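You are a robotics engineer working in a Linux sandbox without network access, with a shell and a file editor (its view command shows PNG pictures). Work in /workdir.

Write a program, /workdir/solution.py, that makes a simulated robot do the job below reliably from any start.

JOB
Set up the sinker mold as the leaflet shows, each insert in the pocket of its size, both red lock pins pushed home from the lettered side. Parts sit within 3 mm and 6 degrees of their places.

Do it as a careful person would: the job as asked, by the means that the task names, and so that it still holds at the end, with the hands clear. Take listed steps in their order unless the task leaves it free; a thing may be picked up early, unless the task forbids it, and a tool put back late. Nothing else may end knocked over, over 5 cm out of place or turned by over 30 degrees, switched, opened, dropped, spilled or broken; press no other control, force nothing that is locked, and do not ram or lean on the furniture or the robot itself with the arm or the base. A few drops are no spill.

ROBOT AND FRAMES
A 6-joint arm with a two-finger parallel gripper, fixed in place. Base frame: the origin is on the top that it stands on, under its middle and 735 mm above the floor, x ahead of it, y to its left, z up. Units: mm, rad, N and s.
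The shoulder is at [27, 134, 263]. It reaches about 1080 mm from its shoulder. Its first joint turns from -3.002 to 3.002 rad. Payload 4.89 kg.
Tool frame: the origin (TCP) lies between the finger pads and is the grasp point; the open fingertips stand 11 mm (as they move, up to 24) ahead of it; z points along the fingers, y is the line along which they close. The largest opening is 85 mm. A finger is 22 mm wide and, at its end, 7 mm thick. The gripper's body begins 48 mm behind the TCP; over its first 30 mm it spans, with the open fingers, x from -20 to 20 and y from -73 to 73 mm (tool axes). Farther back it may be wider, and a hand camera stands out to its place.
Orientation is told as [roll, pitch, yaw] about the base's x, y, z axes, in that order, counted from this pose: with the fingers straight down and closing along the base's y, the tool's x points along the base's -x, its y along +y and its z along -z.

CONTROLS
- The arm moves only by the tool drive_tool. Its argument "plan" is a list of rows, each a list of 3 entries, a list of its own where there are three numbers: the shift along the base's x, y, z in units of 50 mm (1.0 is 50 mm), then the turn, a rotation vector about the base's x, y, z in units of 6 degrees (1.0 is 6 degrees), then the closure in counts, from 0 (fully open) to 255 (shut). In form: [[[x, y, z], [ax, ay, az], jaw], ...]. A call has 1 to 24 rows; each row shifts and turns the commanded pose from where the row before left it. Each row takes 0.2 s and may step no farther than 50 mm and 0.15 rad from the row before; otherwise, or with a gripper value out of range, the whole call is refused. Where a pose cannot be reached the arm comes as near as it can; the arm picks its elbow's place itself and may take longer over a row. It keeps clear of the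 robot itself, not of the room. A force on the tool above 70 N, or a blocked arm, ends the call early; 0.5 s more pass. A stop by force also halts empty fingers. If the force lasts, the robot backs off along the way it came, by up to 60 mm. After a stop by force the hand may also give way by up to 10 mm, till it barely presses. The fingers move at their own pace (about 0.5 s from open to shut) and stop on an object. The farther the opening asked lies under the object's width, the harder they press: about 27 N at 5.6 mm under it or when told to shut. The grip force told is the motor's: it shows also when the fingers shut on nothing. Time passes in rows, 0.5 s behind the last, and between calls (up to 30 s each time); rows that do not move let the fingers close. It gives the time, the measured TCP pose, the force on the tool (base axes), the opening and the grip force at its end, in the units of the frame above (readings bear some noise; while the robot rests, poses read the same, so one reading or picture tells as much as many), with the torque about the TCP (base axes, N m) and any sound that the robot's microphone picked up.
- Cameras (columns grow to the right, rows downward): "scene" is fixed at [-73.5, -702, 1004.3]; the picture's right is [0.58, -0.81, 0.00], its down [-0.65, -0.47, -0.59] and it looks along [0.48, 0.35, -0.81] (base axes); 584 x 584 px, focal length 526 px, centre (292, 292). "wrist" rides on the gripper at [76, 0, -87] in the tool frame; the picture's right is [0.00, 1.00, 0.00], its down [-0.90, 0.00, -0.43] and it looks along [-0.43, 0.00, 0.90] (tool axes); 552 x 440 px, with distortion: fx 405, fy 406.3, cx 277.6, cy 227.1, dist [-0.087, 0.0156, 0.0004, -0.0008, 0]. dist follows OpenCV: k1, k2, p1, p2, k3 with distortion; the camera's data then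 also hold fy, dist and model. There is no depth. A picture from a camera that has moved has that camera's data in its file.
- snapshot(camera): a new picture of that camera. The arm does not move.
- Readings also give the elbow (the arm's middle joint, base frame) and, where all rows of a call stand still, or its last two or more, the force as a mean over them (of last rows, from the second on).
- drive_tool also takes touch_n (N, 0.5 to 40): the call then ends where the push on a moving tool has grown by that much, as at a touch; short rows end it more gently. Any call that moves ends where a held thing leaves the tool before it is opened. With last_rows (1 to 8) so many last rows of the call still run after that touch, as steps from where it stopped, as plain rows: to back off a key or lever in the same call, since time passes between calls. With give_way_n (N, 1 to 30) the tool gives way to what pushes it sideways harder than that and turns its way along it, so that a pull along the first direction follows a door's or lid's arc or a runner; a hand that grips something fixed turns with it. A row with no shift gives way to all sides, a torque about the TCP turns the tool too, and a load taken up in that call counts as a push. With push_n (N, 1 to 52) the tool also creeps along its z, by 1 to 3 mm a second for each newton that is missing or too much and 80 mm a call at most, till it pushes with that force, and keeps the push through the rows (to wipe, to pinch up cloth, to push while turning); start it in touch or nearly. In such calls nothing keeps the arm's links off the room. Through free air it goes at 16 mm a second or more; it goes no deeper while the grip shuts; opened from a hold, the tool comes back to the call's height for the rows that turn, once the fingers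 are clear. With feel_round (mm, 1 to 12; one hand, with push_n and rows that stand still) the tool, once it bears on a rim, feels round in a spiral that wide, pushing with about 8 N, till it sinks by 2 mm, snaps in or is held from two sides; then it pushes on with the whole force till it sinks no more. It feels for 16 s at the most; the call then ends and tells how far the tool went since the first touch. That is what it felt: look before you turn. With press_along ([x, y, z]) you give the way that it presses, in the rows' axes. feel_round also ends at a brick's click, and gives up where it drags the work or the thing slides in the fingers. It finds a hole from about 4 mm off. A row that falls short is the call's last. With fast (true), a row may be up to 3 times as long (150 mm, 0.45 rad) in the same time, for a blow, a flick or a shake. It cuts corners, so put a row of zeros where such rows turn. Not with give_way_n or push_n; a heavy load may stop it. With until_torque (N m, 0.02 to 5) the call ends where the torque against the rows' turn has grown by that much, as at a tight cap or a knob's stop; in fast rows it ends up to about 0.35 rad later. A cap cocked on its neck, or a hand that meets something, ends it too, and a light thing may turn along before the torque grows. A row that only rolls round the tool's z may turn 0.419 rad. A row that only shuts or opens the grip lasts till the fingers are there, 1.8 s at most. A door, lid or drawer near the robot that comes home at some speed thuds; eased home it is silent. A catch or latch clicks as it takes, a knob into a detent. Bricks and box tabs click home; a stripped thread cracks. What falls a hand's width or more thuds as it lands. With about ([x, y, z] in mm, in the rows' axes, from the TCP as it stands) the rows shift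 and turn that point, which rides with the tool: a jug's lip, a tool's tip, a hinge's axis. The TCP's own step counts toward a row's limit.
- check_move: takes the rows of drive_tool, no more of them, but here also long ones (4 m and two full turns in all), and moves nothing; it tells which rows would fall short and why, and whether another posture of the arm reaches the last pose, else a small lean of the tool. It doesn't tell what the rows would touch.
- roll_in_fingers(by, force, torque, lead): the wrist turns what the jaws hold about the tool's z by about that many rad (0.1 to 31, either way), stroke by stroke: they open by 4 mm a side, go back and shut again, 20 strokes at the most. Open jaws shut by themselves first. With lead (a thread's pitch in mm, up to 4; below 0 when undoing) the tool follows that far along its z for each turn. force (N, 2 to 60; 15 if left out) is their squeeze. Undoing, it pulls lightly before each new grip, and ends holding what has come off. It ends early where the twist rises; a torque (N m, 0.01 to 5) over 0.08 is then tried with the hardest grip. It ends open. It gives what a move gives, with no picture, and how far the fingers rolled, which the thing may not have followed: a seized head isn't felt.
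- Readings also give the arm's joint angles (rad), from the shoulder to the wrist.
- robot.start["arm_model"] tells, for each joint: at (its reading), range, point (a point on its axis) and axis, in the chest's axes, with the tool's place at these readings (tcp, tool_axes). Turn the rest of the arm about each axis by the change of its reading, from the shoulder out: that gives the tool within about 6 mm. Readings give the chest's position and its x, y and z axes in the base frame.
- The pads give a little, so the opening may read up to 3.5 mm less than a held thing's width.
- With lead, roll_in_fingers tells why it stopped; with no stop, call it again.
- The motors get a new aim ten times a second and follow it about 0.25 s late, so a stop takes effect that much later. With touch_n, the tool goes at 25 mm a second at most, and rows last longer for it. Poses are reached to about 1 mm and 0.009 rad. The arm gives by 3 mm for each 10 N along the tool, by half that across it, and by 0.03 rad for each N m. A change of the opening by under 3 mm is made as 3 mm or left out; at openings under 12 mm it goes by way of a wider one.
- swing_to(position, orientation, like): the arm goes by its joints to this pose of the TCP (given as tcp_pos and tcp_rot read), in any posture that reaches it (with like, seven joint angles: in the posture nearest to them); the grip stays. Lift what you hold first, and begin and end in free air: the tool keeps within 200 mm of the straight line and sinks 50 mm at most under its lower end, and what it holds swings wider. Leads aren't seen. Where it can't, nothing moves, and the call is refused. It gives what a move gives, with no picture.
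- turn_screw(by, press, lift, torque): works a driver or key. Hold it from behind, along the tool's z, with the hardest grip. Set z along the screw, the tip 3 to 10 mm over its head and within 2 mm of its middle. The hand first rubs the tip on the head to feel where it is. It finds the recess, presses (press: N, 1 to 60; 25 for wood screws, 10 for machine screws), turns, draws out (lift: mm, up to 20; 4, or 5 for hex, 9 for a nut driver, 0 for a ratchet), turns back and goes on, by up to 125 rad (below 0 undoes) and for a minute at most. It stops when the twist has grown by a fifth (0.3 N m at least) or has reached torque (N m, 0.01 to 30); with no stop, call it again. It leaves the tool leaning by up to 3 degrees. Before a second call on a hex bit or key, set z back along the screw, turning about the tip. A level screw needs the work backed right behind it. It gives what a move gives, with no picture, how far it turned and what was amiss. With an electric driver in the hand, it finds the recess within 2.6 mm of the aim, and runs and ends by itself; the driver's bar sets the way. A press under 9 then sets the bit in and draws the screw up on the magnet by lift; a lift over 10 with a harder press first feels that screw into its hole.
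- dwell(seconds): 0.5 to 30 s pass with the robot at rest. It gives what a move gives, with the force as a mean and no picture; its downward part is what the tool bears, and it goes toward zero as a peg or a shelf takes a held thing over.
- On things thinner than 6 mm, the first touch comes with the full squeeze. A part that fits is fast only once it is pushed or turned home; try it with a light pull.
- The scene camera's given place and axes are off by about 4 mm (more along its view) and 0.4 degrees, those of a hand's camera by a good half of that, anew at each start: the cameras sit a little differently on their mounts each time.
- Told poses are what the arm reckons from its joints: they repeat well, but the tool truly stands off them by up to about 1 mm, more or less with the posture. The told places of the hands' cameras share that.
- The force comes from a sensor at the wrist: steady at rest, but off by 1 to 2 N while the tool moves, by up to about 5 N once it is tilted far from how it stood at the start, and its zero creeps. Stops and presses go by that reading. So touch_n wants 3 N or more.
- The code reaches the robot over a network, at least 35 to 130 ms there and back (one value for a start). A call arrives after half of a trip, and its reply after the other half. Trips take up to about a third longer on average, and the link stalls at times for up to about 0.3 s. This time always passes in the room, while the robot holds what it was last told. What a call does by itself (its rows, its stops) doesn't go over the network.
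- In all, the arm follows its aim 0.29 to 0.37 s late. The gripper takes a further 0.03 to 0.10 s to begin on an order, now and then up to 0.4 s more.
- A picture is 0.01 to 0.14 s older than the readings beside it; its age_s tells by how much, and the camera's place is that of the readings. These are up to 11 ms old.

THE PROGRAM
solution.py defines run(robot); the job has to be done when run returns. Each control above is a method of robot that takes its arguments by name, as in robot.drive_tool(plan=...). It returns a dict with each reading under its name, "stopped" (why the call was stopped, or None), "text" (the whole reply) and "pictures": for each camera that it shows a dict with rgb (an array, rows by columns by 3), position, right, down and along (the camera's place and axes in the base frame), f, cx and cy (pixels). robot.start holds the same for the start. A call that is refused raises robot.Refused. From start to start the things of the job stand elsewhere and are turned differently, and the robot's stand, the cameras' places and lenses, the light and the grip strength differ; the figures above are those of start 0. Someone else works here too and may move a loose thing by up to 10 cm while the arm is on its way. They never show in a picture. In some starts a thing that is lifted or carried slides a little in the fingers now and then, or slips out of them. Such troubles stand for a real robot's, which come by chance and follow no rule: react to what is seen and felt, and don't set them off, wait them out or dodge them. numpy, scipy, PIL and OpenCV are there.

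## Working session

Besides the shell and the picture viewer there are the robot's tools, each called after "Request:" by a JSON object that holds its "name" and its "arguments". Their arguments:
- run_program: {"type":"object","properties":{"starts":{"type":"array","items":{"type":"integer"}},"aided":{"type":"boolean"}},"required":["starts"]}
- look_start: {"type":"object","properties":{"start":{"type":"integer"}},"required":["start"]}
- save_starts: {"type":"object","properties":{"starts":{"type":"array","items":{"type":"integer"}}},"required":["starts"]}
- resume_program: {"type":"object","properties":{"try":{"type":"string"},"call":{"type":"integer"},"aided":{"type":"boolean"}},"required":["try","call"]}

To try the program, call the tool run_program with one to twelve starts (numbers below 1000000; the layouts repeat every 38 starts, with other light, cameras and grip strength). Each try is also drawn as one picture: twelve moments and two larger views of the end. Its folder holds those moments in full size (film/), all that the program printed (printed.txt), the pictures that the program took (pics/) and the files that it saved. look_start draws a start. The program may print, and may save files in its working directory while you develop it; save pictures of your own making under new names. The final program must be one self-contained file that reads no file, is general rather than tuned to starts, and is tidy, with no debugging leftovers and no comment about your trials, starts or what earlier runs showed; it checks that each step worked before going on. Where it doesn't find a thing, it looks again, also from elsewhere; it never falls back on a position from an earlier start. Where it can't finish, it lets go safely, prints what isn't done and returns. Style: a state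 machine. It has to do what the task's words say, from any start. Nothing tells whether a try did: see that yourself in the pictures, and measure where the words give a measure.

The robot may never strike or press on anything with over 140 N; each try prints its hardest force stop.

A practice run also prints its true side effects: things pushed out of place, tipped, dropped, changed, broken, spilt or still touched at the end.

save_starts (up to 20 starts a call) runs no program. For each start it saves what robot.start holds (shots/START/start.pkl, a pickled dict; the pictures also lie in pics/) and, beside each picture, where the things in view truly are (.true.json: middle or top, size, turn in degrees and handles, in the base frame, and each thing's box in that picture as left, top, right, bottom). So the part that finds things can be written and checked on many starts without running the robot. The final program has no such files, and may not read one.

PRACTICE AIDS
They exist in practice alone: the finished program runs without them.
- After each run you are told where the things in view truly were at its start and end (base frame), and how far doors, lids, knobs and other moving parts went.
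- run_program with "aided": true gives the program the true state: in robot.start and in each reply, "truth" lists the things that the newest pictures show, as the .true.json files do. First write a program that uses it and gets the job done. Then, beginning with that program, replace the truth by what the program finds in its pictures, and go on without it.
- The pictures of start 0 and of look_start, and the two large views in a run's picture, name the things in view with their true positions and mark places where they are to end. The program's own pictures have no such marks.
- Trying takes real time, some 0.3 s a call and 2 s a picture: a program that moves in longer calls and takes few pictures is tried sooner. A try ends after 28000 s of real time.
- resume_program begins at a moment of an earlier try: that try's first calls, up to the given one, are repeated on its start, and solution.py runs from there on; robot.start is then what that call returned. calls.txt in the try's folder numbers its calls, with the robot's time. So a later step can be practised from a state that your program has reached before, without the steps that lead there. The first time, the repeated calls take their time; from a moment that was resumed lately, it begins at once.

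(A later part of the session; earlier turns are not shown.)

View /workdir/view/a.png

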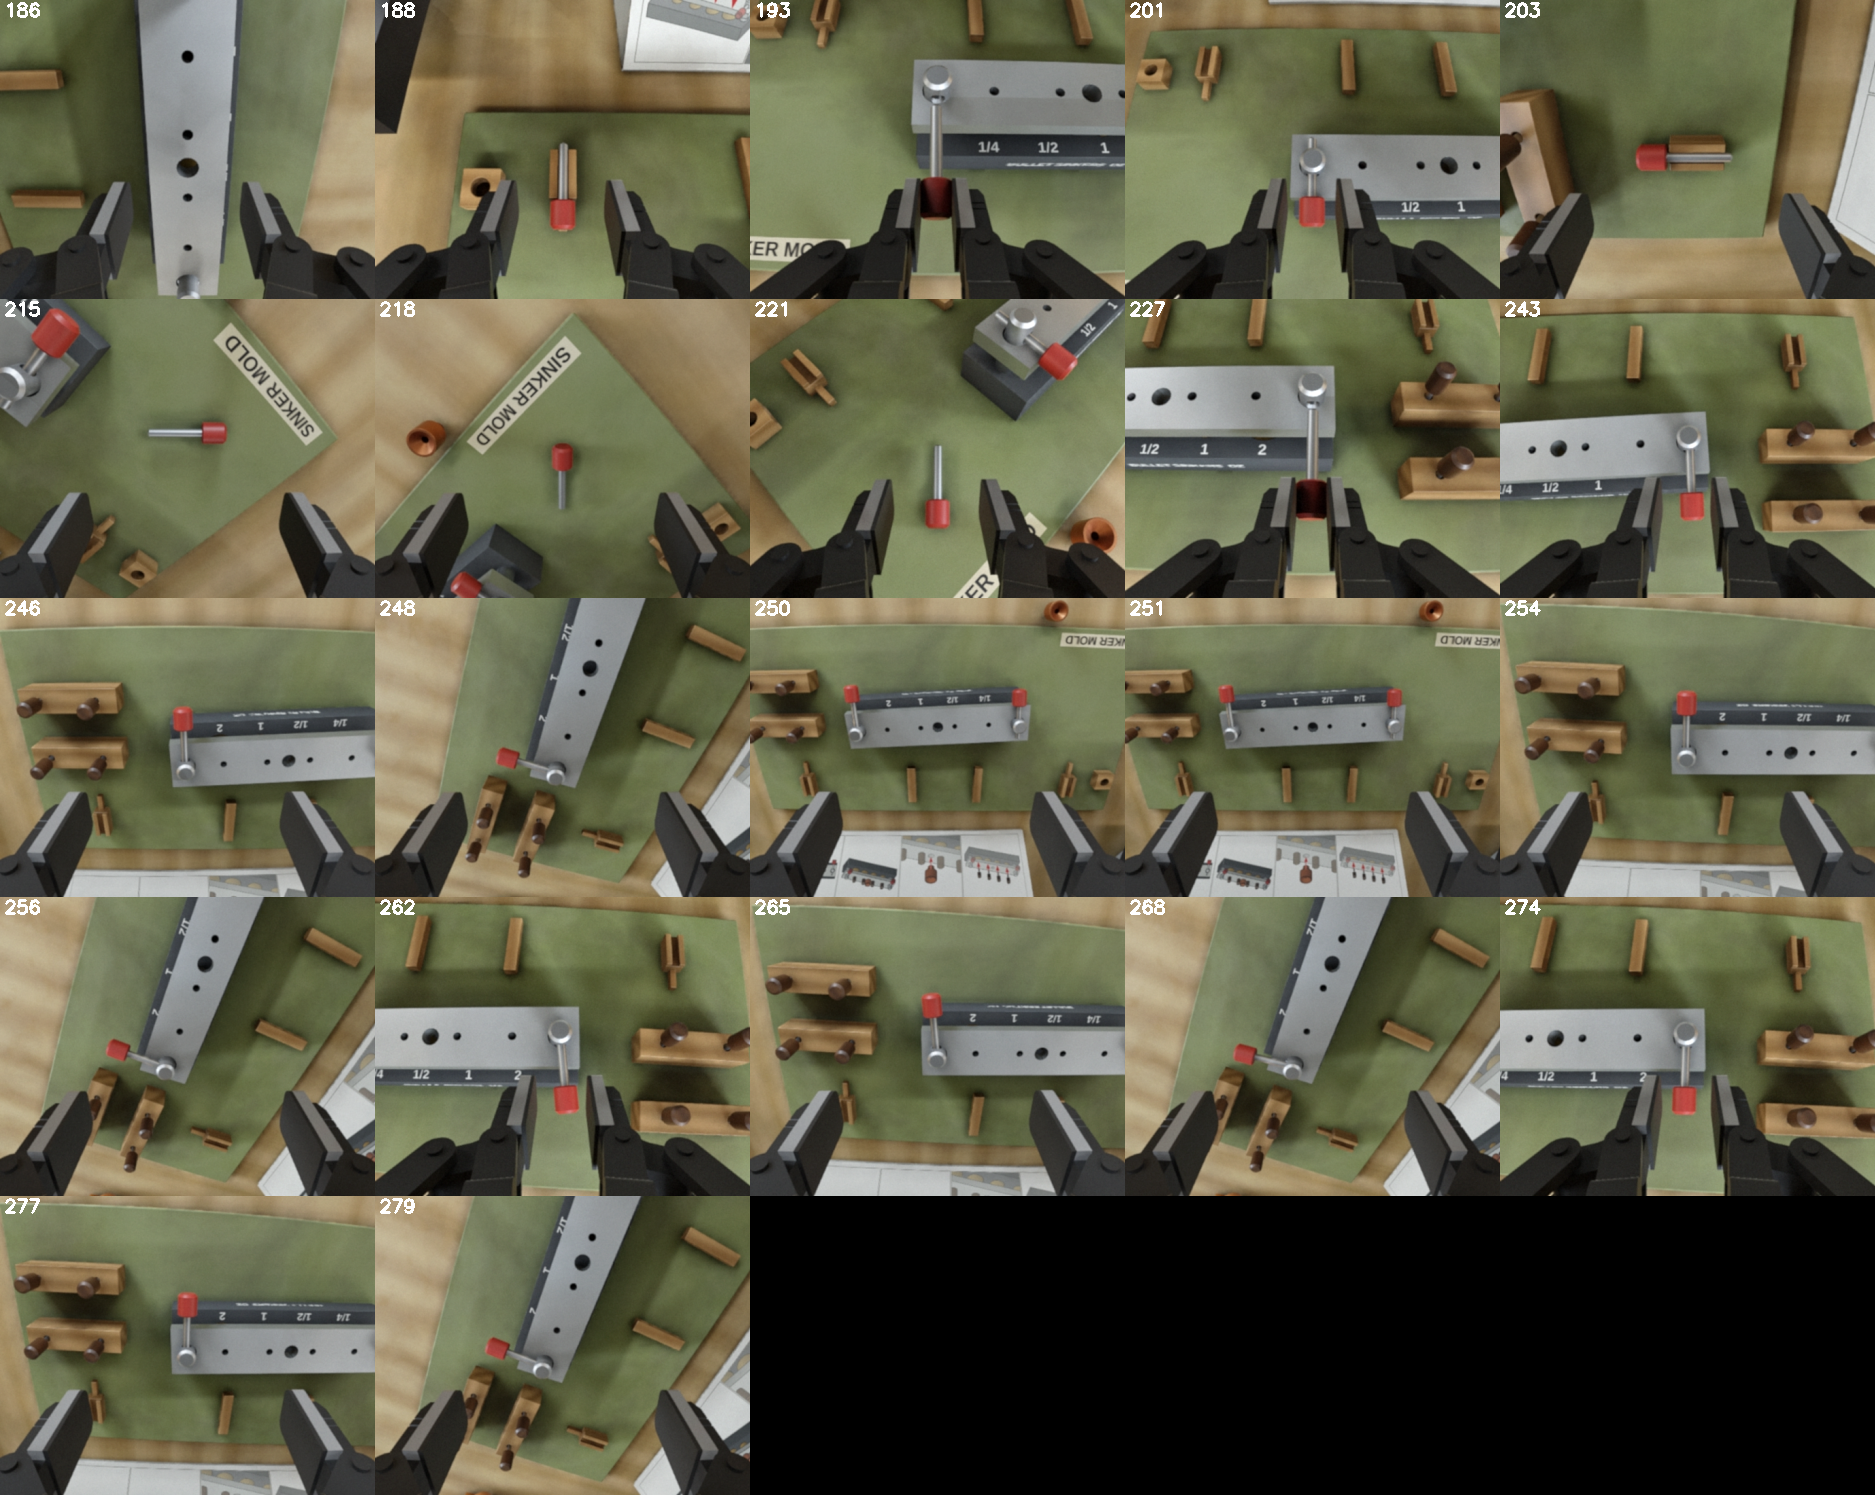

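```bash
cd /workdir && wc -l src/*.py && cat src/00_head.py src/60_arm.py
```

```text
   17 src/00_head.py
   92 src/10_geometry.py
   60 src/20_solids.py
   31 src/25_hand.py
  149 src/30_kinds.py
  199 src/40_view.py
  198 src/50_find.py
  186 src/60_arm.py
  240 src/70_plan.py
  185 src/75_bench.py
  429 src/80_job.py
 1786 total
"""Sets up the sinker mold: four inserts, the sprue plate, two lock pins, four core pins, the pouring cup.

Every thing is found by its colour and then measured by fitting its edges to the pictures. Each part is
looked at before it is gripped, measured again in the hand, eased into its place and checked there.
Lengths are in mm, forces in N.
"""
import collections
import copy
import functools
import heapq
import itertools
import math

import cv2
import numpy as np
from scipy import ndimage
from scipy.spatial.transform import Rotation


# ---------------------------------------------------------------- the arm

class Dropped(Exception):
    """What the hand held is gone."""


class Blocked(Exception):
    """The arm did not get where it was sent."""


class Kinematics:
    """Joint angles for a pose of the tool, in the posture with the elbow up."""

    def __init__(self, start):
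        model, chest = start["arm_model"], vec(*start["chest position"])
        point, axis = np.array(model["point"]) + chest, np.array(model["axis"])
        in_plane = point - np.outer(point @ axis[1], axis[1])
        self.origin, self.offset = point[0], (point[5] - point[0]) @ axis[1]
        self.upper, self.fore = np.linalg.norm(in_plane[3] - in_plane[1]), np.linalg.norm(in_plane[4] - in_plane[3])
        self.wrist = abs((point[6] - point[5]) @ axis[5])
        self.hand = np.linalg.norm(np.cross(model["tcp"] + chest - point[5], axis[5]))
        self.low, self.high = np.array(model["range"])[[0, 1, 3, 4, 5, 6]].T + [[0.05], [-0.05]]
        self.low[[0, 1, 2, 4]], self.high[[2, 4]] = (-1.83, -0.9, 0.35, 0.45), (2.69, 2.69)

    def solve(self, tool):
        """The six angles, and the wrist and forearm as balls."""
        centre = tool.p - self.hand * tool.z
        x, y, _ = centre - self.origin
        first = math.atan2(y, x) - math.asin(min(1.0, self.offset / math.hypot(x, y)))
        out, side = heading(math.degrees(first)), heading(math.degrees(first) + 90)
        back = unit(np.cross(side, tool.z))
        knuckle = centre + self.wrist * back
        far, high = (knuckle - self.origin) @ out, (knuckle - self.origin)[2]
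        upper, fore = self.upper, self.fore
        elbow = math.acos(np.clip((far ** 2 + high ** 2 - upper ** 2 - fore ** 2) / (2 * upper * fore), -1, 1))
        shoulder = math.atan2(far, high) - math.atan2(fore * math.sin(elbow), upper + fore * math.cos(elbow))
        angles = vec(first, shoulder, elbow, shoulder + elbow - math.atan2(back[2], -back @ out),
                     math.radians(angle(tool.z, side)), math.atan2(np.cross(back, tool.x) @ tool.z, back @ tool.x))
        end, forearm = knuckle - 127 * side, out * math.sin(shoulder + elbow) + Z * math.cos(shoulder + elbow)
        balls = [centre, knuckle, knuckle - 64 * side, end, end - 80 * forearm, end - 160 * forearm]
        return angles, np.c_[balls, [58, 58, 46, 58, 46, 46]]

    def leeway(self, angles, balls):
        """About how far the arm is from a joint's end, and the balls from the robot's body."""
        turned_balls = np.c_[Pose.level(self.origin, math.degrees(angles[0])).local(balls[:, :3]), balls[:, 3]]
        return min(300 * np.minimum(angles - self.low, self.high - angles).min(),
                   STAND.clearance(balls), SHOULDER.clearance(turned_balls[:-4]))

    def split(self, tool):
        """Position, tilt and yaw; the yaw is unwrapped so that it moves on with the last joint."""
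        tilt = swing(-Z, tool.z)
        yaw = math.radians(Pose(R=turn(-tilt) @ tool.R @ DOWN).yaw)
        angles = self.solve(tool)[0]
        return np.r_[tool.p, tilt, yaw + math.tau * round((angles[0] - angles[5] - yaw) / math.tau)]

    def between(self, start, goal, step):
        """Poses from start (left out) to goal, at most step mm and one row's turn apart."""
        a, b = self.split(start), self.split(goal)
        shift, turning = np.linalg.norm((b - a)[:3]), np.linalg.norm((b - a)[3:6]) + abs(b - a)[6]
        count = math.ceil(max(shift / step, turning / 0.145, 0.1))
        return [Pose(v[:3], turn(v[3:6]) @ turn(Z * v[6]) @ DOWN) for v in np.linspace(a, b, count + 1)[1:]]


class Arm:
    """Sends rows to the robot and keeps track of the commanded pose (aim) and the measured one (tool)."""

    def __init__(self, robot):
        self.robot, self.joints = robot, Kinematics(robot.start)
        self.read(robot.start)
        self.aim, self.jaw, self.held, self.way_back = self.tool, 0, None, None

    def read(self, reply):
        self.tool = Pose(reply["tcp_pos"], Rotation.from_euler("xyz", reply["tcp_rot"]).as_matrix() @ DOWN)
        self.gap, self.force = reply["finger_gap"], vec(*reply.get("mean force", reply["ft_force"]))
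        self.reply = reply  # DEV

    def follow(self, poses, **options):
        """Runs one row for each pose. False if a touch, a force or the arm's reach ended it early."""
        for first in range(0, len(poses), 24):
            rows, aims = [], [self.aim]
            for pose in poses[first:first + 24]:
                step = np.r_[np.round(pose.p - aims[-1].p, 1), np.round(rotvec_of(pose.R @ aims[-1].R.T), 3)]
                aims.append(aims[-1].nudged(step))
                rows.append([list(step[:3] / 50), list(step[3:] / math.radians(6)), self.jaw])
            reply = self.robot.drive_tool(plan=rows, **options)
            self.read(reply)
            off = np.r_[self.tool.p - aims[-1].p, rotvec_of(self.tool.R @ aims[-1].R.T)]
            arrived = not reply["stopped"] and np.linalg.norm(off[:3]) < 5 and np.linalg.norm(off[3:]) < 0.05
            if not arrived and "touch_n" not in options: dev("not arrived", off, reply["text"][:300])  # DEV
            if arrived:
                self.aim = aims[-1].nudged(0.25 * off)
            elif reply["stopped"] and "touch_n" in options:
                way = unit(aims[-1].p - aims[-2].p)
                self.aim = aims[-1] + way * (off[:3] @ way)
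            else:
                nearest = np.argmin([np.linalg.norm(aim.p - self.tool.p) for aim in aims])
                self.aim, self.way_back = self.tool, aims[max(nearest - 2, 0)]
            if self.held and self.gap < self.held - 5:
                dev("dropped", self.gap, reply["stopped"])  # DEV
                self.held = None
                raise Dropped
            if not arrived:
                return False
        return True

    def line(self, goal, step=48.0, **options):
        return self.follow(self.joints.between(self.aim, goal, step), **options)

    def through(self, legs):
        """Moves freely through (pose, step) legs and comes to rest."""
        poses = [self.aim]
        for goal, step in legs:
            if np.linalg.norm(goal.p - poses[-1].p) > 0.3 or np.linalg.norm(rotvec_of(goal.R @ poses[-1].R.T)) > 0.003:
                poses += self.joints.between(poses[-1], goal, step) + [goal]
        if not self.follow(poses[1:]):
            raise Blocked

    def reach_in(self, goal):
        """Lowers the open fingers to a pose. True if they get there, or touch something only just short of it."""
        if self.line(goal, 5, touch_n=5):
            return True
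        near = np.linalg.norm(self.tool.p - goal.p) < 2.5
        self.through([(self.aim + Z * 0.8, 5)])
        return near

    def retreat(self):
        """Goes a little way back along the last move that fell short."""
        goal, self.way_back = self.way_back, None
        if goal:
            self.line(goal, 15)

    def rest(self, rows=3):
        self.follow([self.aim] * rows)

    def set_opening(self, gap):
        """Takes effect with the next rows."""
        self.jaw, self.held = int(np.clip(round((85.2 - gap) * 3), 0, 255)), None

    def open(self, gap):
        self.set_opening(gap)
        self.rest(1)

    def close_on(self, least, most):
        """Shuts the fingers; True if they then hold something of a width between least and most."""
        self.open(0)
        if least - 2.6 < self.gap < most + 1.5:
            self.held = least
        return bool(self.held)

    def wiggle(self, pose, axis, degrees):
        """Goes to a pose and twists to and fro there, about the z of the frame axis."""
        twists = [Pose.level((0, 0, 0), degrees * k) for k in (0, 1, 0, -1, 0, 1, 0, -1, 0)]
        self.follow([axis @ twist @ axis.inverse() @ pose for twist in twists])

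    def push_in(self, seat, depth, twist):
        """Eases the tool on by depth along the seat's -z; where it catches, it gives way sideways and wiggles.

        A level push stays light, lest the mold slide. Returns how far the tool fell short, and the sum of the
        sideways forces at its stops.
        """
        stations = np.r_[np.arange(0.8, 8, 0.8), np.arange(10, depth - 3, 3), np.arange(depth - 3, depth + 3.1)]
        pushes, press = ((3.5, 6, 7, 8, 9, 10), 1.5) if seat.z[2] > 0.5 else ((3.2, 3.2, 3.2, 3.2), 1.0)
        self.rest()
        line, way, start, zero, felt = self.aim, -seat.z, self.tool.p, self.force, np.zeros(3)
        gone, stop = 0.0, 0.0
        for push in pushes:
            free = self.follow([line + way * station for station in stations[stations > gone + 0.3]], touch_n=push)
            before, stop = stop, (self.tool.p - start) @ way
            dev("push", free, stop, depth, self.force - zero)  # DEV
            if free or stop > depth - 0.7:
                break
            self.rest()
            sideways = self.force - zero - way * ((self.force - zero) @ way)
            felt += sideways
            dev("sideways", sideways, line.local(self.tool.p))  # DEV
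            if stop < before + 0.5 and (push > 7 or not 7 < stop < depth - 2):
                break
            if np.linalg.norm(sideways) > 0.8:
                line = line + unit(sideways) * min(np.linalg.norm(sideways) / 4, 1)
            self.wiggle(line + way * (stop + press), seat, twist)
            gone = (self.tool.p - start) @ way
            dev("wiggled", gone, self.force - zero)  # DEV
            self.follow([line + way * gone] * 2)
        return depth - (self.tool.p - start) @ way, felt
```

```bash
cd /workdir && cat src/80_job.py
```

```text
# ---------------------------------------------------------------- the job

SHOULDER_SWEEP = 224
# How far a part may seem to stand out of its seat.
SEATED = 2.2
# How often a state may be entered for one step; 24 times where not listed.
PATIENCE = {"find_board": 9, "measure_leaflet": 8, "survey": 4, "find_mold": 8, "back_off": 8, "check_seat": 8,
            "make_room": 7, "park": 2}
# Where the part may be aimed, in its seat's axes: first at the middle, and after a miss round about it.
AIM_OFFSETS = vec((0, 0, 0), (1.2, 0, 0), (-1.2, 0, 0), (0, 1.2, 0), (0, -1.2, 0), (2.4, 0, 0), (-2.4, 0, 0))


class GiveUp(Exception):
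    """The job cannot be finished."""


class Job(Bench):
    """The state machine. Each state is a method that returns the next state."""

    def __init__(self, robot):
        super().__init__(robot)
        self.todo, self.visits, self.final_checks = leaflet_steps(), collections.Counter(), 0
        self.leaflet_home = self.target = self.stations = self.last_seen = self.trouble = None
        self.leaflet_shift, self.close_views, self.missed, self.offsets, self.releases = np.zeros(3), [], [], [], {}

    step = property(lambda self: self.todo[0])

    def run(self):
        state = self.find_board
        while state:
            self.visits[state.__name__] += 1
            dev("--", state.__name__)  # DEV
            try:
                if self.visits[state.__name__] > PATIENCE.get(state.__name__, 24):
                    raise GiveUp(f"no headway in {state.__name__}")
                state = state()
            except Dropped:
                state = self.after_drop
            except (Blocked, self.robot.Refused):
                dev_trace()  # DEV
                state = self.back_off
            except GiveUp as reason:
                if self.trouble:
                    state = None if state == self.park else self.park
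                else:
                    state, self.trouble, self.visits = self.give_up, str(reason), collections.Counter()
        if self.todo:
            print(f"Not done ({self.trouble}): {', '.join(step.name for step in self.todo)}.")
        else:
            print(f"The mold is set up, but: {self.trouble}." if self.trouble else "The mold is set up.")

    # ---- getting to know the bench

    def find_board(self):
        """Finds board and leaflet in the scene picture; failing that, the hand's camera looks round too."""
        views, attempt = [self.scene_view()], self.visits["find_board"]
        if attempt > 1:
            high = np.r_[self.arm.aim.p[:2], 520]
            self.arm.through([(Pose(high, self.arm.aim.R), 48), (tool_pose(high, 45 * attempt - 225, 20), 48)])
            views = [self.scene_view(), self.look()]
        pose, score = scan_for_board(views)
        if score < 2:
            return self.find_board
        self.board = fit(Thing(BOARD, pose), views, (20, 20, 0.1, 0.1, 0.1, 4), reaches=(10, 6, 4, 2))
        views = [view.tinted(balance([view], self.board, BOARD_CHART)) for view in views]
        pose, _ = scan(views, LEAFLET_PATTERN, self.board.pose + self.board.pose.y * 190, (130, 90, 25))
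        self.leaflet = Thing(LEAFLET, pose)
        return self.measure_leaflet

    def measure_leaflet(self):
        """The leaflet has to stand outside the shoulder's sweep during the job, and in its old place after it."""
        attempt, pose = self.visits["measure_leaflet"], self.leaflet.pose
        self.arm.set_opening(85)
        view = self.look(tool_pose(pose((50 + 20 * (attempt % 3), 40, 500)), pose.yaw + 90))
        view = view.tinted(balance([view], self.leaflet, LEAFLET_CHART))
        pose, _ = scan([view], LEAFLET_PATTERN, pose, (110, 90, 15))
        seen = fit(Thing(LEAFLET, pose), [view], (8, 8, 4, 0.3, 0.3, 3), reaches=(10, 6, 4, 2))
        dev_seen("leaflet", [seen], support(seen, [view]))  # DEV
        if support(seen, [view])[0] < 0.4:
            return self.measure_leaflet
        on_table = seen.pose.p - view.camera.z * seen.pose.p[2] / view.camera.z[2]
        leaflet = Thing(LEAFLET, Pose.level(on_table, seen.pose.yaw))
        self.leaflet, self.leaflet_home = leaflet, self.leaflet_home or leaflet.pose
        if self.trouble or not self.todo:
            self.leaflet_shift = (self.leaflet_home.p - leaflet.pose.p) * (1, 1, 0)
            return self.slide_leaflet if np.linalg.norm(self.leaflet_shift) > 12 else self.park
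        shifts = np.outer(np.arange(0, 250), leaflet.pose.x)
        corner = (leaflet.pose @ SHEET)((-210, 0, 297))
        radius = np.linalg.norm((corner + shifts - self.arm.joints.origin)[:, :2], axis=1)
        self.leaflet_shift = shifts[np.argmax(radius > SHOULDER_SWEEP + 12)]
        return self.slide_leaflet if radius[0] < SHOULDER_SWEEP else self.survey

    def slide_leaflet(self):
        """Takes the leaflet by its top edge and moves it, just off the table."""
        sheet, arm = self.leaflet.pose @ SHEET, self.arm
        tools = [Pose(sheet((0, 1.5, 272 + finger_tip(3))), basis(-sheet.z, sign * sheet.y)) for sign in (1, -1)]
        tool = min(tools, key=lambda pose: abs(arm.joints.solve(pose)[0][5]))
        arm.set_opening(44)
        self.go(tool + sheet.z * 50)
        dev_look(self)  # DEV
        if arm.line(tool, 5, touch_n=4):
            if arm.close_on(LEAFLET.width, LEAFLET.width):
                arm.through([(tool + Z * 5, 3), (tool + Z * 5 + self.leaflet_shift, 15)])
                dev("leaflet load", arm.force, arm.gap)  # DEV
                arm.line(tool + self.leaflet_shift, 2)
                self.leaflet = Thing(LEAFLET, self.leaflet.pose + self.leaflet_shift)
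            arm.open(44)
        arm.through([(arm.aim + sheet.z * 60, 15)])
        return self.measure_leaflet

    def survey(self):
        """Looks over the whole board, calibrates the hand's camera on the block and lists the loose parts."""
        board, yaw = self.board.pose, self.board.pose.yaw
        aside = -15 - 25 * (self.visits["survey"] % 3 - 1)
        views = [self.look_at(board((x, aside, 0)), 245, yaw) for x in (220, 40, -140, -310)]
        self.gains = balance(list(filter(None, views)), self.board, BOARD_CHART)
        views = [view.tinted(self.gains) for view in views if view]
        self.block = find_flat(BLOCK, views, board @ BLOCK_ON_BOARD, (130, 130, 40))
        dev_seen("block", [self.block])  # DEV
        block = self.block.pose
        close = [self.look(tool_pose(block((x, 0, 123)), block.yaw + a)) for x, a in ((-25, 0), (0, -90), (25, 180))]
        self.block = fit(self.block, close, (5, 5, 0.3, 0.1, 0.1, 3), reaches=(14, 10, 8, 5, 3, 2, 2, 2),
                         calibrate=True)
        dev_seen("block", [self.block], support(self.block, close), self.camera_error)  # DEV
        if support(self.block, close)[0] < 0.6:
            self.camera_error[:] = 0
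            return self.survey
        under_block = self.block.pose @ BLOCK_ON_BOARD.inverse()
        boards = [fit(Thing(BOARD, pose), views, (20, 20, 0.1, 0.1, 0.1, 3), self.block.shapes, reaches=reaches)
                  for pose, reaches in ((board, (24, 16, 8, 4, 2)), (under_block, (4, 2)))]
        self.board = max(boards, key=lambda thing: support(thing, views)[0])
        dev_seen("board", [self.board], support(self.board, views))  # DEV
        for kinds in [[PLATE], *ALIKE.values()]:
            self.take_stock(views, kinds)
        return self.next_step

    # ---- fetching a part

    def next_step(self):
        self.visits.clear()
        self.stations, self.last_seen, self.offsets = None, self.block.pose.p, []
        return self.choose_part if self.todo else self.check_mold

    def choose_part(self):
        seat = self.block.pose(self.step.seat.p)
        parts = [thing for thing in self.loose if thing.kind is self.step.kind]
        if not parts:
            return self.search_part
        best = max(parts, key=lambda part: min(part.score, SURE) - np.linalg.norm(part.middle - seat) / 5000)
        self.last_seen = best.middle
        return self.aim_at(best)

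    def search_part(self):
        """Looks for the step's part, first where it was last and then farther and farther off."""
        kinds, board = ALIKE.get(self.step.kind.colour, [PLATE]), self.board.pose
        if self.stations is None:
            grid = board(vec(*itertools.product(range(-450, 451, 180), (-230, -30, 150), [0])))
            points = [self.last_seen * (1, 1, 0)] + sorted(grid, key=lambda p: np.linalg.norm(p - self.last_seen))
            self.stations = iter([(point, board.yaw + yaw, least)
                                  for yaw, least in ((90, 0.55), (0, 0.35)) for point in points])
        for point, yaw, least in self.stations:
            view = self.look_at(point, 200, yaw, back=20)
            if view:
                self.take_stock([view], kinds, least, aslant=True)
            if any(thing.kind is self.step.kind for thing in self.loose):
                return self.choose_part
        raise GiveUp(f"no {self.step.kind.name} is to be found that can be gripped")

    def aim_at(self, part):
        self.target, self.close_views = part, []
        dev("target", part.kind.name)  # DEV
        stowed = any(np.linalg.norm(part.middle - held.middle) < 4 for held in self.stowed([part.kind], HOLDERS))
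        return self.approach if stowed or part.kind is PLATE or part.tilt < 5 and part.score > SURE else self.inspect

    def inspect(self):
        """Looks at a part that lies, leans or is in doubt from its head's end and from the side."""
        before = self.target
        facing = math.degrees(math.atan2(-before.pose.z[1], -before.pose.z[0]))
        views = [self.look_at(before.middle, 105, facing + a, back) for a, back in ((90, 0), (0, 40))]
        self.close_views = [view for view in views[::-1] if view]
        if self.close_views:
            self.target = self.recognise(before, self.close_views)
        return self.approach if self.target and self.target.kind is before.kind else self.choose_part

    def useful_grips(self, part, or_any):
        """Grips that seat the part, then those that stand it up for a better grip, then (or_any) all that move it."""
        planner, kind, board = self.planner(part), part.kind, self.board.pose

        def usable(grips, least=1.0):
            options = [(grip.cost + 25 * sum(map(grip.is_like, self.missed)), grip) for grip in grips]
            yield from cheapest_first(options, lambda grip: planner.grip_cost(grip, least))

        usual = plate_grips(part) if kind is PLATE else turned_grips(part, board.yaw)
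        seat, stand, move = itertools.tee(usable(usual), 3)
        if kind is self.step.kind:
            yield from (grip for grip in seat if planner.seating(grip.load, self.block.pose, self.step))
        if kind not in PINS:
            yield from (grip for grip in stand if any(planner.rests(grip.load, board, lying=False)))
        if kind is not PLATE and or_any:
            brushing = usable(itertools.chain(turned_grips(part, board.yaw), skew_grips(part)), least=-2.0)
            grips = itertools.chain(move, usable(skew_grips(part)), brushing)
            yield from (grip for grip in grips if any(planner.rests(grip.load, board, lying=True)))

    def plan_grip(self):
        """The best grip on the target that the arm can get to."""
        for grip in itertools.islice(self.useful_grips(self.target, or_any=True), 24):
            self.arm.set_opening(grip.opening + 10)
            if self.way_to(grip.hover):
                return grip
        return None

    def approach(self):
        """Hovers over the grip and looks again, until the part is where it was thought to be."""
        grip, before = self.plan_grip(), self.target
        if not grip:
            return self.make_room
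        dev("grip", grip.tool.p, grip.tool.z, grip.tool.x, grip.opening, grip.load.pose.p)  # DEV
        self.target = self.recognise(before, [self.look(grip.hover)] + self.close_views)
        if not self.target or self.target.kind is not before.kind or angle(self.target.pose.z, before.pose.z) > 12:
            return self.choose_part
        return self.approach if np.linalg.norm(self.target.middle - before.middle) > 8 else self.take

    def make_room(self):
        """No grip has room: moves the part's nearest neighbour away, or else looks for the part afresh."""
        near = Solids(self.target.shapes)
        gaps = {thing: near.distance(thing.pose(thing.kind.probes)).min() for thing in self.loose
                if thing is not self.target and thing.kind is not PLATE}
        if min(gaps.values(), default=99) < 40 and self.visits["make_room"] % 3:
            return self.aim_at(min(gaps, key=gaps.get))
        self.loose.remove(self.target)
        self.mistaken.append(self.target)
        return self.choose_part

    def take(self):
        grip, arm, part = self.plan_grip(), self.arm, self.target
        if not grip:
            return self.make_room
        arm.set_opening(grip.opening)
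        self.go(grip.above(max(arm.aim.p[2] - grip.tool.p[2], 30)))
        if arm.reach_in(grip.tool) and arm.close_on(part.kind.width, grip.span):
            self.loose.remove(part)
            self.load, self.stations = Load.gripped(part, arm.tool), None
            self.offsets = self.offsets or list(AIM_OFFSETS)
            self.load.pose += Y * self.pads_middle
            self.load.askew = not -2.6 < arm.gap - self.load.width < 1.5
            dev("held", arm.gap, self.load.pose.p - grip.load.pose.p, arm.force, grip.way)  # DEV
            if grip.way is not Z:
                arm.through([(grip.hover, 15)])
            return self.align if part.kind is self.step.kind else self.set_down
        dev("missed", arm.gap, arm.tool.p - grip.tool.p)  # DEV
        self.missed.append(grip)
        arm.open(grip.opening)
        arm.through([(grip.hover, 15)])
        view = self.look_at(part.middle, 170, self.board.pose.yaw + 90)
        for kinds in ALIKE.values() if view else ():
            self.take_stock([view], kinds)
        return self.choose_part

    def resting_place(self):
        """Where to set the load down: upright if it can be, else lying so that the next grip gets it further."""
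        load, planner = self.load, self.planner()
        upright = planner.rests(load, self.board.pose, lying=False) if load.kind not in PINS and not load.askew else ()
        lying = list(itertools.islice(planner.rests(load, self.board.pose, lying=True), 30))
        helpful = (tool for tool in lying if self.todo and load.kind is self.step.kind
                   and any(self.useful_grips(Thing(load.kind, tool @ load.pose), or_any=False)))
        tools = itertools.chain(itertools.islice(upright, 8), helpful, lying)
        return next((tool for tool in tools if self.way_to(tool + Z * 16)), None)

    def set_down(self):
        """Rests the part on the board, to take it again in a better way."""
        kind, arm, tool = self.load.kind, self.arm, self.resting_place()
        if not tool:
            raise GiveUp(f"there is no room to set the {kind.name} down")
        self.go(tool + Z * 16)
        dev_look(self)  # DEV
        arm.follow([tool + Z * height for height in np.r_[13, 10, 7, np.arange(5, -5, -1.2)]], touch_n=3.5)
        dev("set down", arm.tool.p - tool.p)  # DEV
        self.loose.append(Thing(kind, tool @ self.load.pose))
        self.let_go(16)
        return self.give_up if self.trouble else self.choose_part

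    # ---- seating it

    def align(self):
        """Holds the part just off its seat, and measures it and the mold in one picture."""
        home = self.planner().seating(self.load, self.block.pose, self.step)
        if not home or not self.offsets:
            return self.set_down
        view = self.look(home + self.block.pose.R @ self.step.stand_off)
        if not self.measure_load(view):
            return self.set_down
        return self.enter if self.track_mold(self.step.base, [view]) else self.find_mold

    def find_mold(self):
        """Looks from higher up for a mold that is not where it was."""
        top, attempt = self.mold_top(), self.visits["find_mold"]
        around = self.block.pose @ top.pose
        view = self.look_at(around.p, 230, around.yaw + 50 + 40 * attempt, back=30)
        if not view:
            return self.find_mold
        seen = find_flat(top.kind, [view], around, (130, 130, 40), shapes_of(self.loose) + self.load_shapes(view))
        dev_seen("mold", [seen])  # DEV
        if seen.score < 0.45:
            return self.find_mold
        self.block = Thing(BLOCK, seen.pose @ top.pose.inverse())
        return self.align if self.load else self.check_seat if self.todo else self.check_mold

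    def enter(self):
        """Eases the part in; where it meets the rim, draws it back to aim anew.

        A lock pin that binds well inside its post is let go, to be taken straighter and pressed home.
        """
        step, arm, block = self.step, self.arm, self.block.pose
        home, seat = self.planner().seating(self.load, block, step), block @ step.seat
        if not home:
            return self.set_down
        start = home + seat(self.offsets[0] + Z * (step.depth + 3.5)) - seat.p
        arm.through([(start + Z * max(arm.aim.p[2] - start.p[2], 6), 20)])
        if not arm.line(start, 2.5, touch_n=3.5):
            dev("early touch", arm.tool.p - start.p, arm.force)  # DEV
            arm.through([(arm.aim + Z * 1.3, 5)])
            if arm.aim.p[2] > start.p[2] + 4:
                self.rise(20)
                return self.set_down
        short, felt = arm.push_in(seat, step.depth + 3.5, step.twist)
        dev("entered", step.name, short, seat.local(arm.tool(self.load.pose.p)))  # DEV
        if short < (14 if step.kind is LOCK_PIN else 3):
            self.releases[step] = block.inverse() @ (arm.tool - seat.z * short), self.load
            return self.release
        hint = self.offsets.pop(0) + seat.R.T @ unit(felt) * min(2 * np.linalg.norm(felt), 1.5)
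        self.offsets.sort(key=lambda offset: np.linalg.norm(offset) + 0.5 * np.linalg.norm(offset - hint))
        arm.through([(arm.aim + seat.z * (step.depth + 9 - short), 6)])
        return self.align

    def release(self):
        self.let_go(8)
        return self.check_seat

    def check_seat(self):
        """Looks, if need be from a second side, whether the part sits where it should."""
        step, views = self.step, [self.look()]
        self.last_seen = self.block.pose(step.seat.p)
        mold_in_place = step.kind is not LOCK_PIN or self.track_mold(step.base, views)
        out = self.standing_out(step, views) if mold_in_place else None
        if out is None or out > 1.5:
            views = [self.look_at(self.last_seen, 130, self.block.pose.yaw + a, back=50) for a in (90, 20)]
            views = [view for view in views if view]
            if not (views and self.track_mold(step.base, views)):
                return self.find_mold
            out = self.standing_out(step, views)
        if out is None:
            return self.search_part
        if out > SEATED:
            return self.press_home(out)
        self.done.append(self.todo.pop(0))
        return self.next_step

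    def press_home(self, out):
        """Takes hold of a part that stands out of its seat, and pushes it on."""
        step, arm, seat = self.step, self.arm, self.block.pose @ self.step.seat
        if step not in self.releases:
            return self.search_part
        tool, load = self.releases[step]
        tool = self.block.pose @ tool + seat.z * out
        arm.set_opening(load.width + 10)
        self.go(tool + Z * 45)
        if arm.reach_in(tool) and arm.close_on(load.width, load.width):
            arm.push_in(seat, max(out, 4), step.twist)
        arm.open(load.width + 8)
        self.rise(45)
        return self.check_seat

    def check_mold(self):
        """A last look at all the parts that show; one that has left its place is taken up again."""
        block, self.final_checks = self.block.pose, self.final_checks + 1
        if self.final_checks > 4:
            raise GiveUp("the last look at the mold leaves doubt")
        views = [self.look_at(block((x, 0, 50)), 130, block.yaw + 90, back=40) for x in (50, -50)]
        views = [view for view in views if view]
        if not (views and self.track_mold(self.mold_top(), views)):
            return self.find_mold
        for step in self.done:
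            out = 0 if step.kind in INSERTS else self.standing_out(step, views)
            if out is None or out > SEATED:
                self.done.remove(step)
                self.todo.append(step)
                return self.check_seat
        return self.measure_leaflet

    # ---- troubles and the end

    def after_drop(self):
        dev("DROPPED")  # DEV
        print(f"The {self.load.kind.name if self.load else LEAFLET.name} slipped out of the fingers.")
        self.last_seen, self.load, self.stations = self.arm.tool(Z * 20), None, None
        self.rise(30)
        if self.trouble:
            return self.give_up
        return self.check_seat if self.visits["enter"] else self.search_part

    def back_off(self):
        """Draws back after a move that failed, and takes the work up again."""
        self.arm.retreat()
        if self.trouble:
            return self.give_up
        if self.load:
            return self.align if self.load.kind is self.step.kind else self.set_down
        if not self.todo or not self.loose and not self.done:
            return self.measure_leaflet if self.leaflet else self.find_board
        return self.check_seat if self.step in self.releases else self.choose_part

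    def give_up(self):
        if self.load:
            return self.set_down
        return self.measure_leaflet if self.leaflet_home else self.park

    def park(self):
        """Ends with an open, empty hand; what it still holds is first lowered till it touches."""
        if self.load:
            self.arm.line(self.arm.aim - Z * self.arm.aim.p[2], 5, touch_n=4)
            self.let_go(16)
        self.arm.open(85)
        return None


def run(robot):
    Job(robot).run()
```

```bash
cd /workdir && cat src/75_bench.py
```

```text
# ---------------------------------------------------------------- the bench

class Bench:
    """The things on the table as last seen, and the moves and looks among them."""

    def __init__(self, robot):
        self.robot, self.arm = robot, Arm(robot)
        self.camera_error, self.gains, self.pads_middle = np.zeros(7), 1.0, 0.0
        self.mount = View(robot.start["pictures"]["wrist"], self.camera_error).told.inverse() @ self.arm.tool
        self.board = self.block = self.leaflet = self.load = None
        self.done, self.loose, self.mistaken = [], [], []

    def seated(self, *left_out):
        return [Thing(step.kind, self.block.pose @ step.seat) for step in self.done if step not in left_out]

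    def shapes(self, *left_out):
        """The solids of all things but those left out, which may be named as things, kinds or steps."""
        things = [self.board, self.block, self.leaflet] + self.seated(*left_out) + self.loose
        return shapes_of(thing for thing in things if thing and thing not in left_out and thing.kind not in left_out)

    def load_shapes(self, view):
        return placed(view.tool @ self.load.pose, self.load.kind.shapes) if self.load else []

    def known(self):
        """The turned parts whose places are known."""
        return [thing for thing in self.seated() + self.loose if thing.kind is not PLATE]

    def ground(self):
        """What a loose part may rest on."""
        plates = [thing for thing in self.seated() + self.loose if thing.kind is PLATE]
        return Solids(shapes_of([self.board, self.block] + plates))

    def stowed(self, kinds, ways):
        """Parts of these kinds as they would sit in the board's racks and cradles, in the given ways."""
        return [Thing(kind, self.board.pose @ pose) for kind in kinds for pose in ways.get(kind, ())]

    def mold_top(self):
        """The mold's uppermost slab, in the block's frame."""
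        return next((Thing(PLATE, step.seat) for step in self.done if step.kind is PLATE), Thing(BLOCK, Pose()))

    # ---- moving and looking

    def planner(self, *left_out):
        return Planner(self.arm, self.shapes(*left_out))

    def way_to(self, goal):
        hub = tool_pose(self.board.pose((60, -40, 200)), self.board.pose.yaw - 45)
        return self.planner().route(goal, max(self.arm.gap, 85.2 - self.arm.jaw / 3), self.load, hub)

    def go(self, goal):
        hops = self.way_to(goal)
        if not hops:
            raise Blocked
        self.arm.through([leg for hop in hops for leg in zip(hop, (20 if self.load else 30, 48, 30))])

    def look(self, goal=None):
        if goal:
            self.go(goal)
        picture = self.robot.snapshot(camera="wrist")["pictures"]["wrist"]
        return View(picture, self.camera_error, self.gains, self.mount, self.arm.gap)

    def look_at(self, point, height, yaw, back=0.0):
        """A view of a point, the camera facing yaw if the arm can manage that; None if it cannot be seen."""
        if not self.load:
            self.arm.set_opening(85)
        yaws = [yaw + a for a in (0, 30, -30, 90, -90, 180)]
        goals = self.planner().viewpoints(point, height, yaws, 85, self.load, back)
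        goal = next(filter(self.way_to, itertools.islice(goals, 4)), None)
        return goal and self.look(goal)

    def scene_view(self):
        return View(self.robot.snapshot(camera="scene")["pictures"]["scene"], np.zeros(7))

    def rise(self, height):
        self.arm.through([(self.arm.aim + Z * height, 15)])

    def let_go(self, extra):
        """Opens by extra and lifts the fingers clear."""
        self.arm.open(self.load.width + extra)
        self.load = None
        self.rise(45)

    # ---- measuring

    def doubt(self, seen, views):
        """How much speaks against a sighting: it is far off the board, printed on the leaflet, or misled before."""
        sheet = placed(self.leaflet.pose, SHEET_SHAPES)
        printed = not any(view.sees(seen.pose(seen.kind.probes), sheet).any() for view in views)
        misled = sum(thing.kind is seen.kind and np.linalg.norm(thing.middle - seen.middle) < 20
                     for thing in self.mistaken)
        return printed + 0.15 * misled + max(Solids(self.board.shapes).distance(seen.middle[None])[0] - 80, 0) / 700

    def take_stock(self, views, kinds, least=0.45, aslant=False):
        """Replaces the loose parts of these kinds that the views should show by those that they do show."""
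        self.loose = [thing for thing in self.loose if thing.kind not in kinds
                      or not any(view.sees(thing.middle[None], self.shapes(thing), border=40)[0] for view in views)]
        if PLATE in kinds:
            centre = np.mean([view.on_level(view.centre, 25) for view in views], axis=0)
            levels = [Pose.level((*centre[:2], z), self.board.pose.yaw) for z in (22, BOARD_TOP)]
            found = [find_flat(PLATE, views, level, (220, 220, 90), self.shapes()) for level in levels]
            found = [max(found, key=lambda seen: seen.evidence)]
        else:
            expected = self.stowed(kinds, HOLDERS) + (self.stowed(kinds, ASLANT) if aslant else [])
            found = search(views, kinds, self.ground(), self.shapes(self.leaflet), self.known(), expected)
        for seen in found:
            seen.score -= self.doubt(seen, views)
        dev_seen("stock", [seen for seen in found if seen.score > 0.3])  # DEV
        self.loose += [seen for seen in found if seen.score > least]

    def recognise(self, thing, views):
        """What the views show at a loose thing's place, put on the list in its stead; None if nothing is there."""
        self.loose.remove(thing)
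        others = self.shapes(self.leaflet)
        if thing.kind is PLATE:
            seen = Sighting(fit(thing, views, LEVEL, others, reaches=(16, 10, 5, 3, 2)), views, others)
        else:
            kinds = ALIKE[thing.kind.colour]
            guesses = resting_guesses(views[0], views[0].pixel(thing.head), kinds, self.ground())
            seen = identify([thing], views, others, guesses)
            if seen.score < SURE and len(views) > 1:
                seen = identify([seen], views, others, leaning_guesses(views[:2], thing.head, kinds, self.known()))
        dev_seen("recognise", [seen], support(seen, views[:1], others))  # DEV
        if seen.score < 0.45 or support(seen, views[:1], others)[0] < 0.4:
            self.mistaken.append(thing)
            return None
        self.loose.append(seen)
        return seen

    def measure_load(self, view):
        """Measures how the part lies in the fingers, where it may have slid. False if it is not to be seen.

        The sides of a shiny pin mislead, so a pin is measured by its ends and taken to be centred by the pads.
        """
        kind, held, others = self.load.kind, view.tool @ self.load.pose, self.shapes()
        slack = (1, 0.4, 1, 0.3, 2, 0.3)
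        if kind in PINS:
            view, slack = view.ends_only(), (1, 0.01, 1, 0.01, 2, 0.01)
        pads = view.tool(Z * (finger_tip(self.load.width) - 8))
        readings = []
        for slide, pivot, reach in itertools.product((0, 3, 6, 10, 15), (0, 8, -8, 18, -18), (8, 4)):
            R = turn(view.tool.y * math.radians(pivot))
            guess = Thing(kind, Pose(pads + R @ (held.p - pads) - Z * slide, R @ held.R))
            thing = fit(guess, [view], slack, others, axes=view.tool.R, reaches=(reach, 0.6 * reach, 3, 2, 2))
            doubt = 0.12 * bool(slide or pivot) + 0.004 * (slide + abs(pivot))
            readings.append((support(thing, [view], others)[0] - doubt, thing))
        share, best = max(readings, key=lambda reading: reading[0])
        dev_load(best, share, held, view, readings[0][0])  # DEV
        if share > 0.35:
            if np.linalg.norm(best.pose.p - held.p) > 4:
                print(f"The {kind.name} has shifted in the fingers.")
            self.load = Load(kind, view.tool.inverse() @ best.pose)
            self.pads_middle = self.load.middle[1] if kind in INSERTS else self.pads_middle
        return share > 0.35

    def track_mold(self, base, views):
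        """Measures the mold anew: as a whole, by its top, then by the base. False if it is not where it was."""
        in_hand, before, top = self.load_shapes(views[0]), self.block, self.mold_top()
        self.block = Thing(BLOCK, fit(Thing(assembly(self.done), before.pose), views, (2, 2, 0.2, 0.1, 0.1, 0.5),
                                      shapes_of(self.loose) + in_hand, reaches=(12, 8, 4, 2)).pose)
        for piece in (top, base):
            others = self.shapes(piece.kind) + in_hand
            seen = fit(Thing(piece.kind, self.block.pose @ piece.pose), views, (0.6, 0.6, 0.1, 0.05, 0.05, 0.2), others,
                       reaches=(3, 2, 2))
            self.block = Thing(BLOCK, seen.pose @ piece.pose.inverse())
            share, count = support(seen, views, others)
            dev("mold", piece.kind.name, share, count, before.pose.local(self.block.pose.p), self.block.pose.yaw - before.pose.yaw)  # DEV
            if piece is top and (share < 0.5 or count < 25):
                self.block = before
                return False
        return True

    def standing_out(self, step, views):
        """How far the step's part stands out of its seat; None if it is not in there at all."""
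        seat, others, readings = self.block.pose @ step.seat, self.shapes(step), []
        for out in np.arange(0, step.depth, 4):
            seen = fit(Thing(step.kind, seat + seat.z * out), views, (0.5, 0.5, 3, 2, 2, 1), others, axes=seat.R)
            share, count = support(seen, views, others)
            off = seat.local(seen.middle) - step.kind.middle
            if not out: dev("seated?", step.name, share, count, off, angle(seen.pose.z, seat.z))  # DEV
            if count > 20 and np.linalg.norm(off[:2]) < 2.5 and off[2] > -3:
                readings.append((share - 0.08 * bool(out), off[2]))
        share, out = max(readings, default=(0, 0))
        return out if share > 0.45 else None
```

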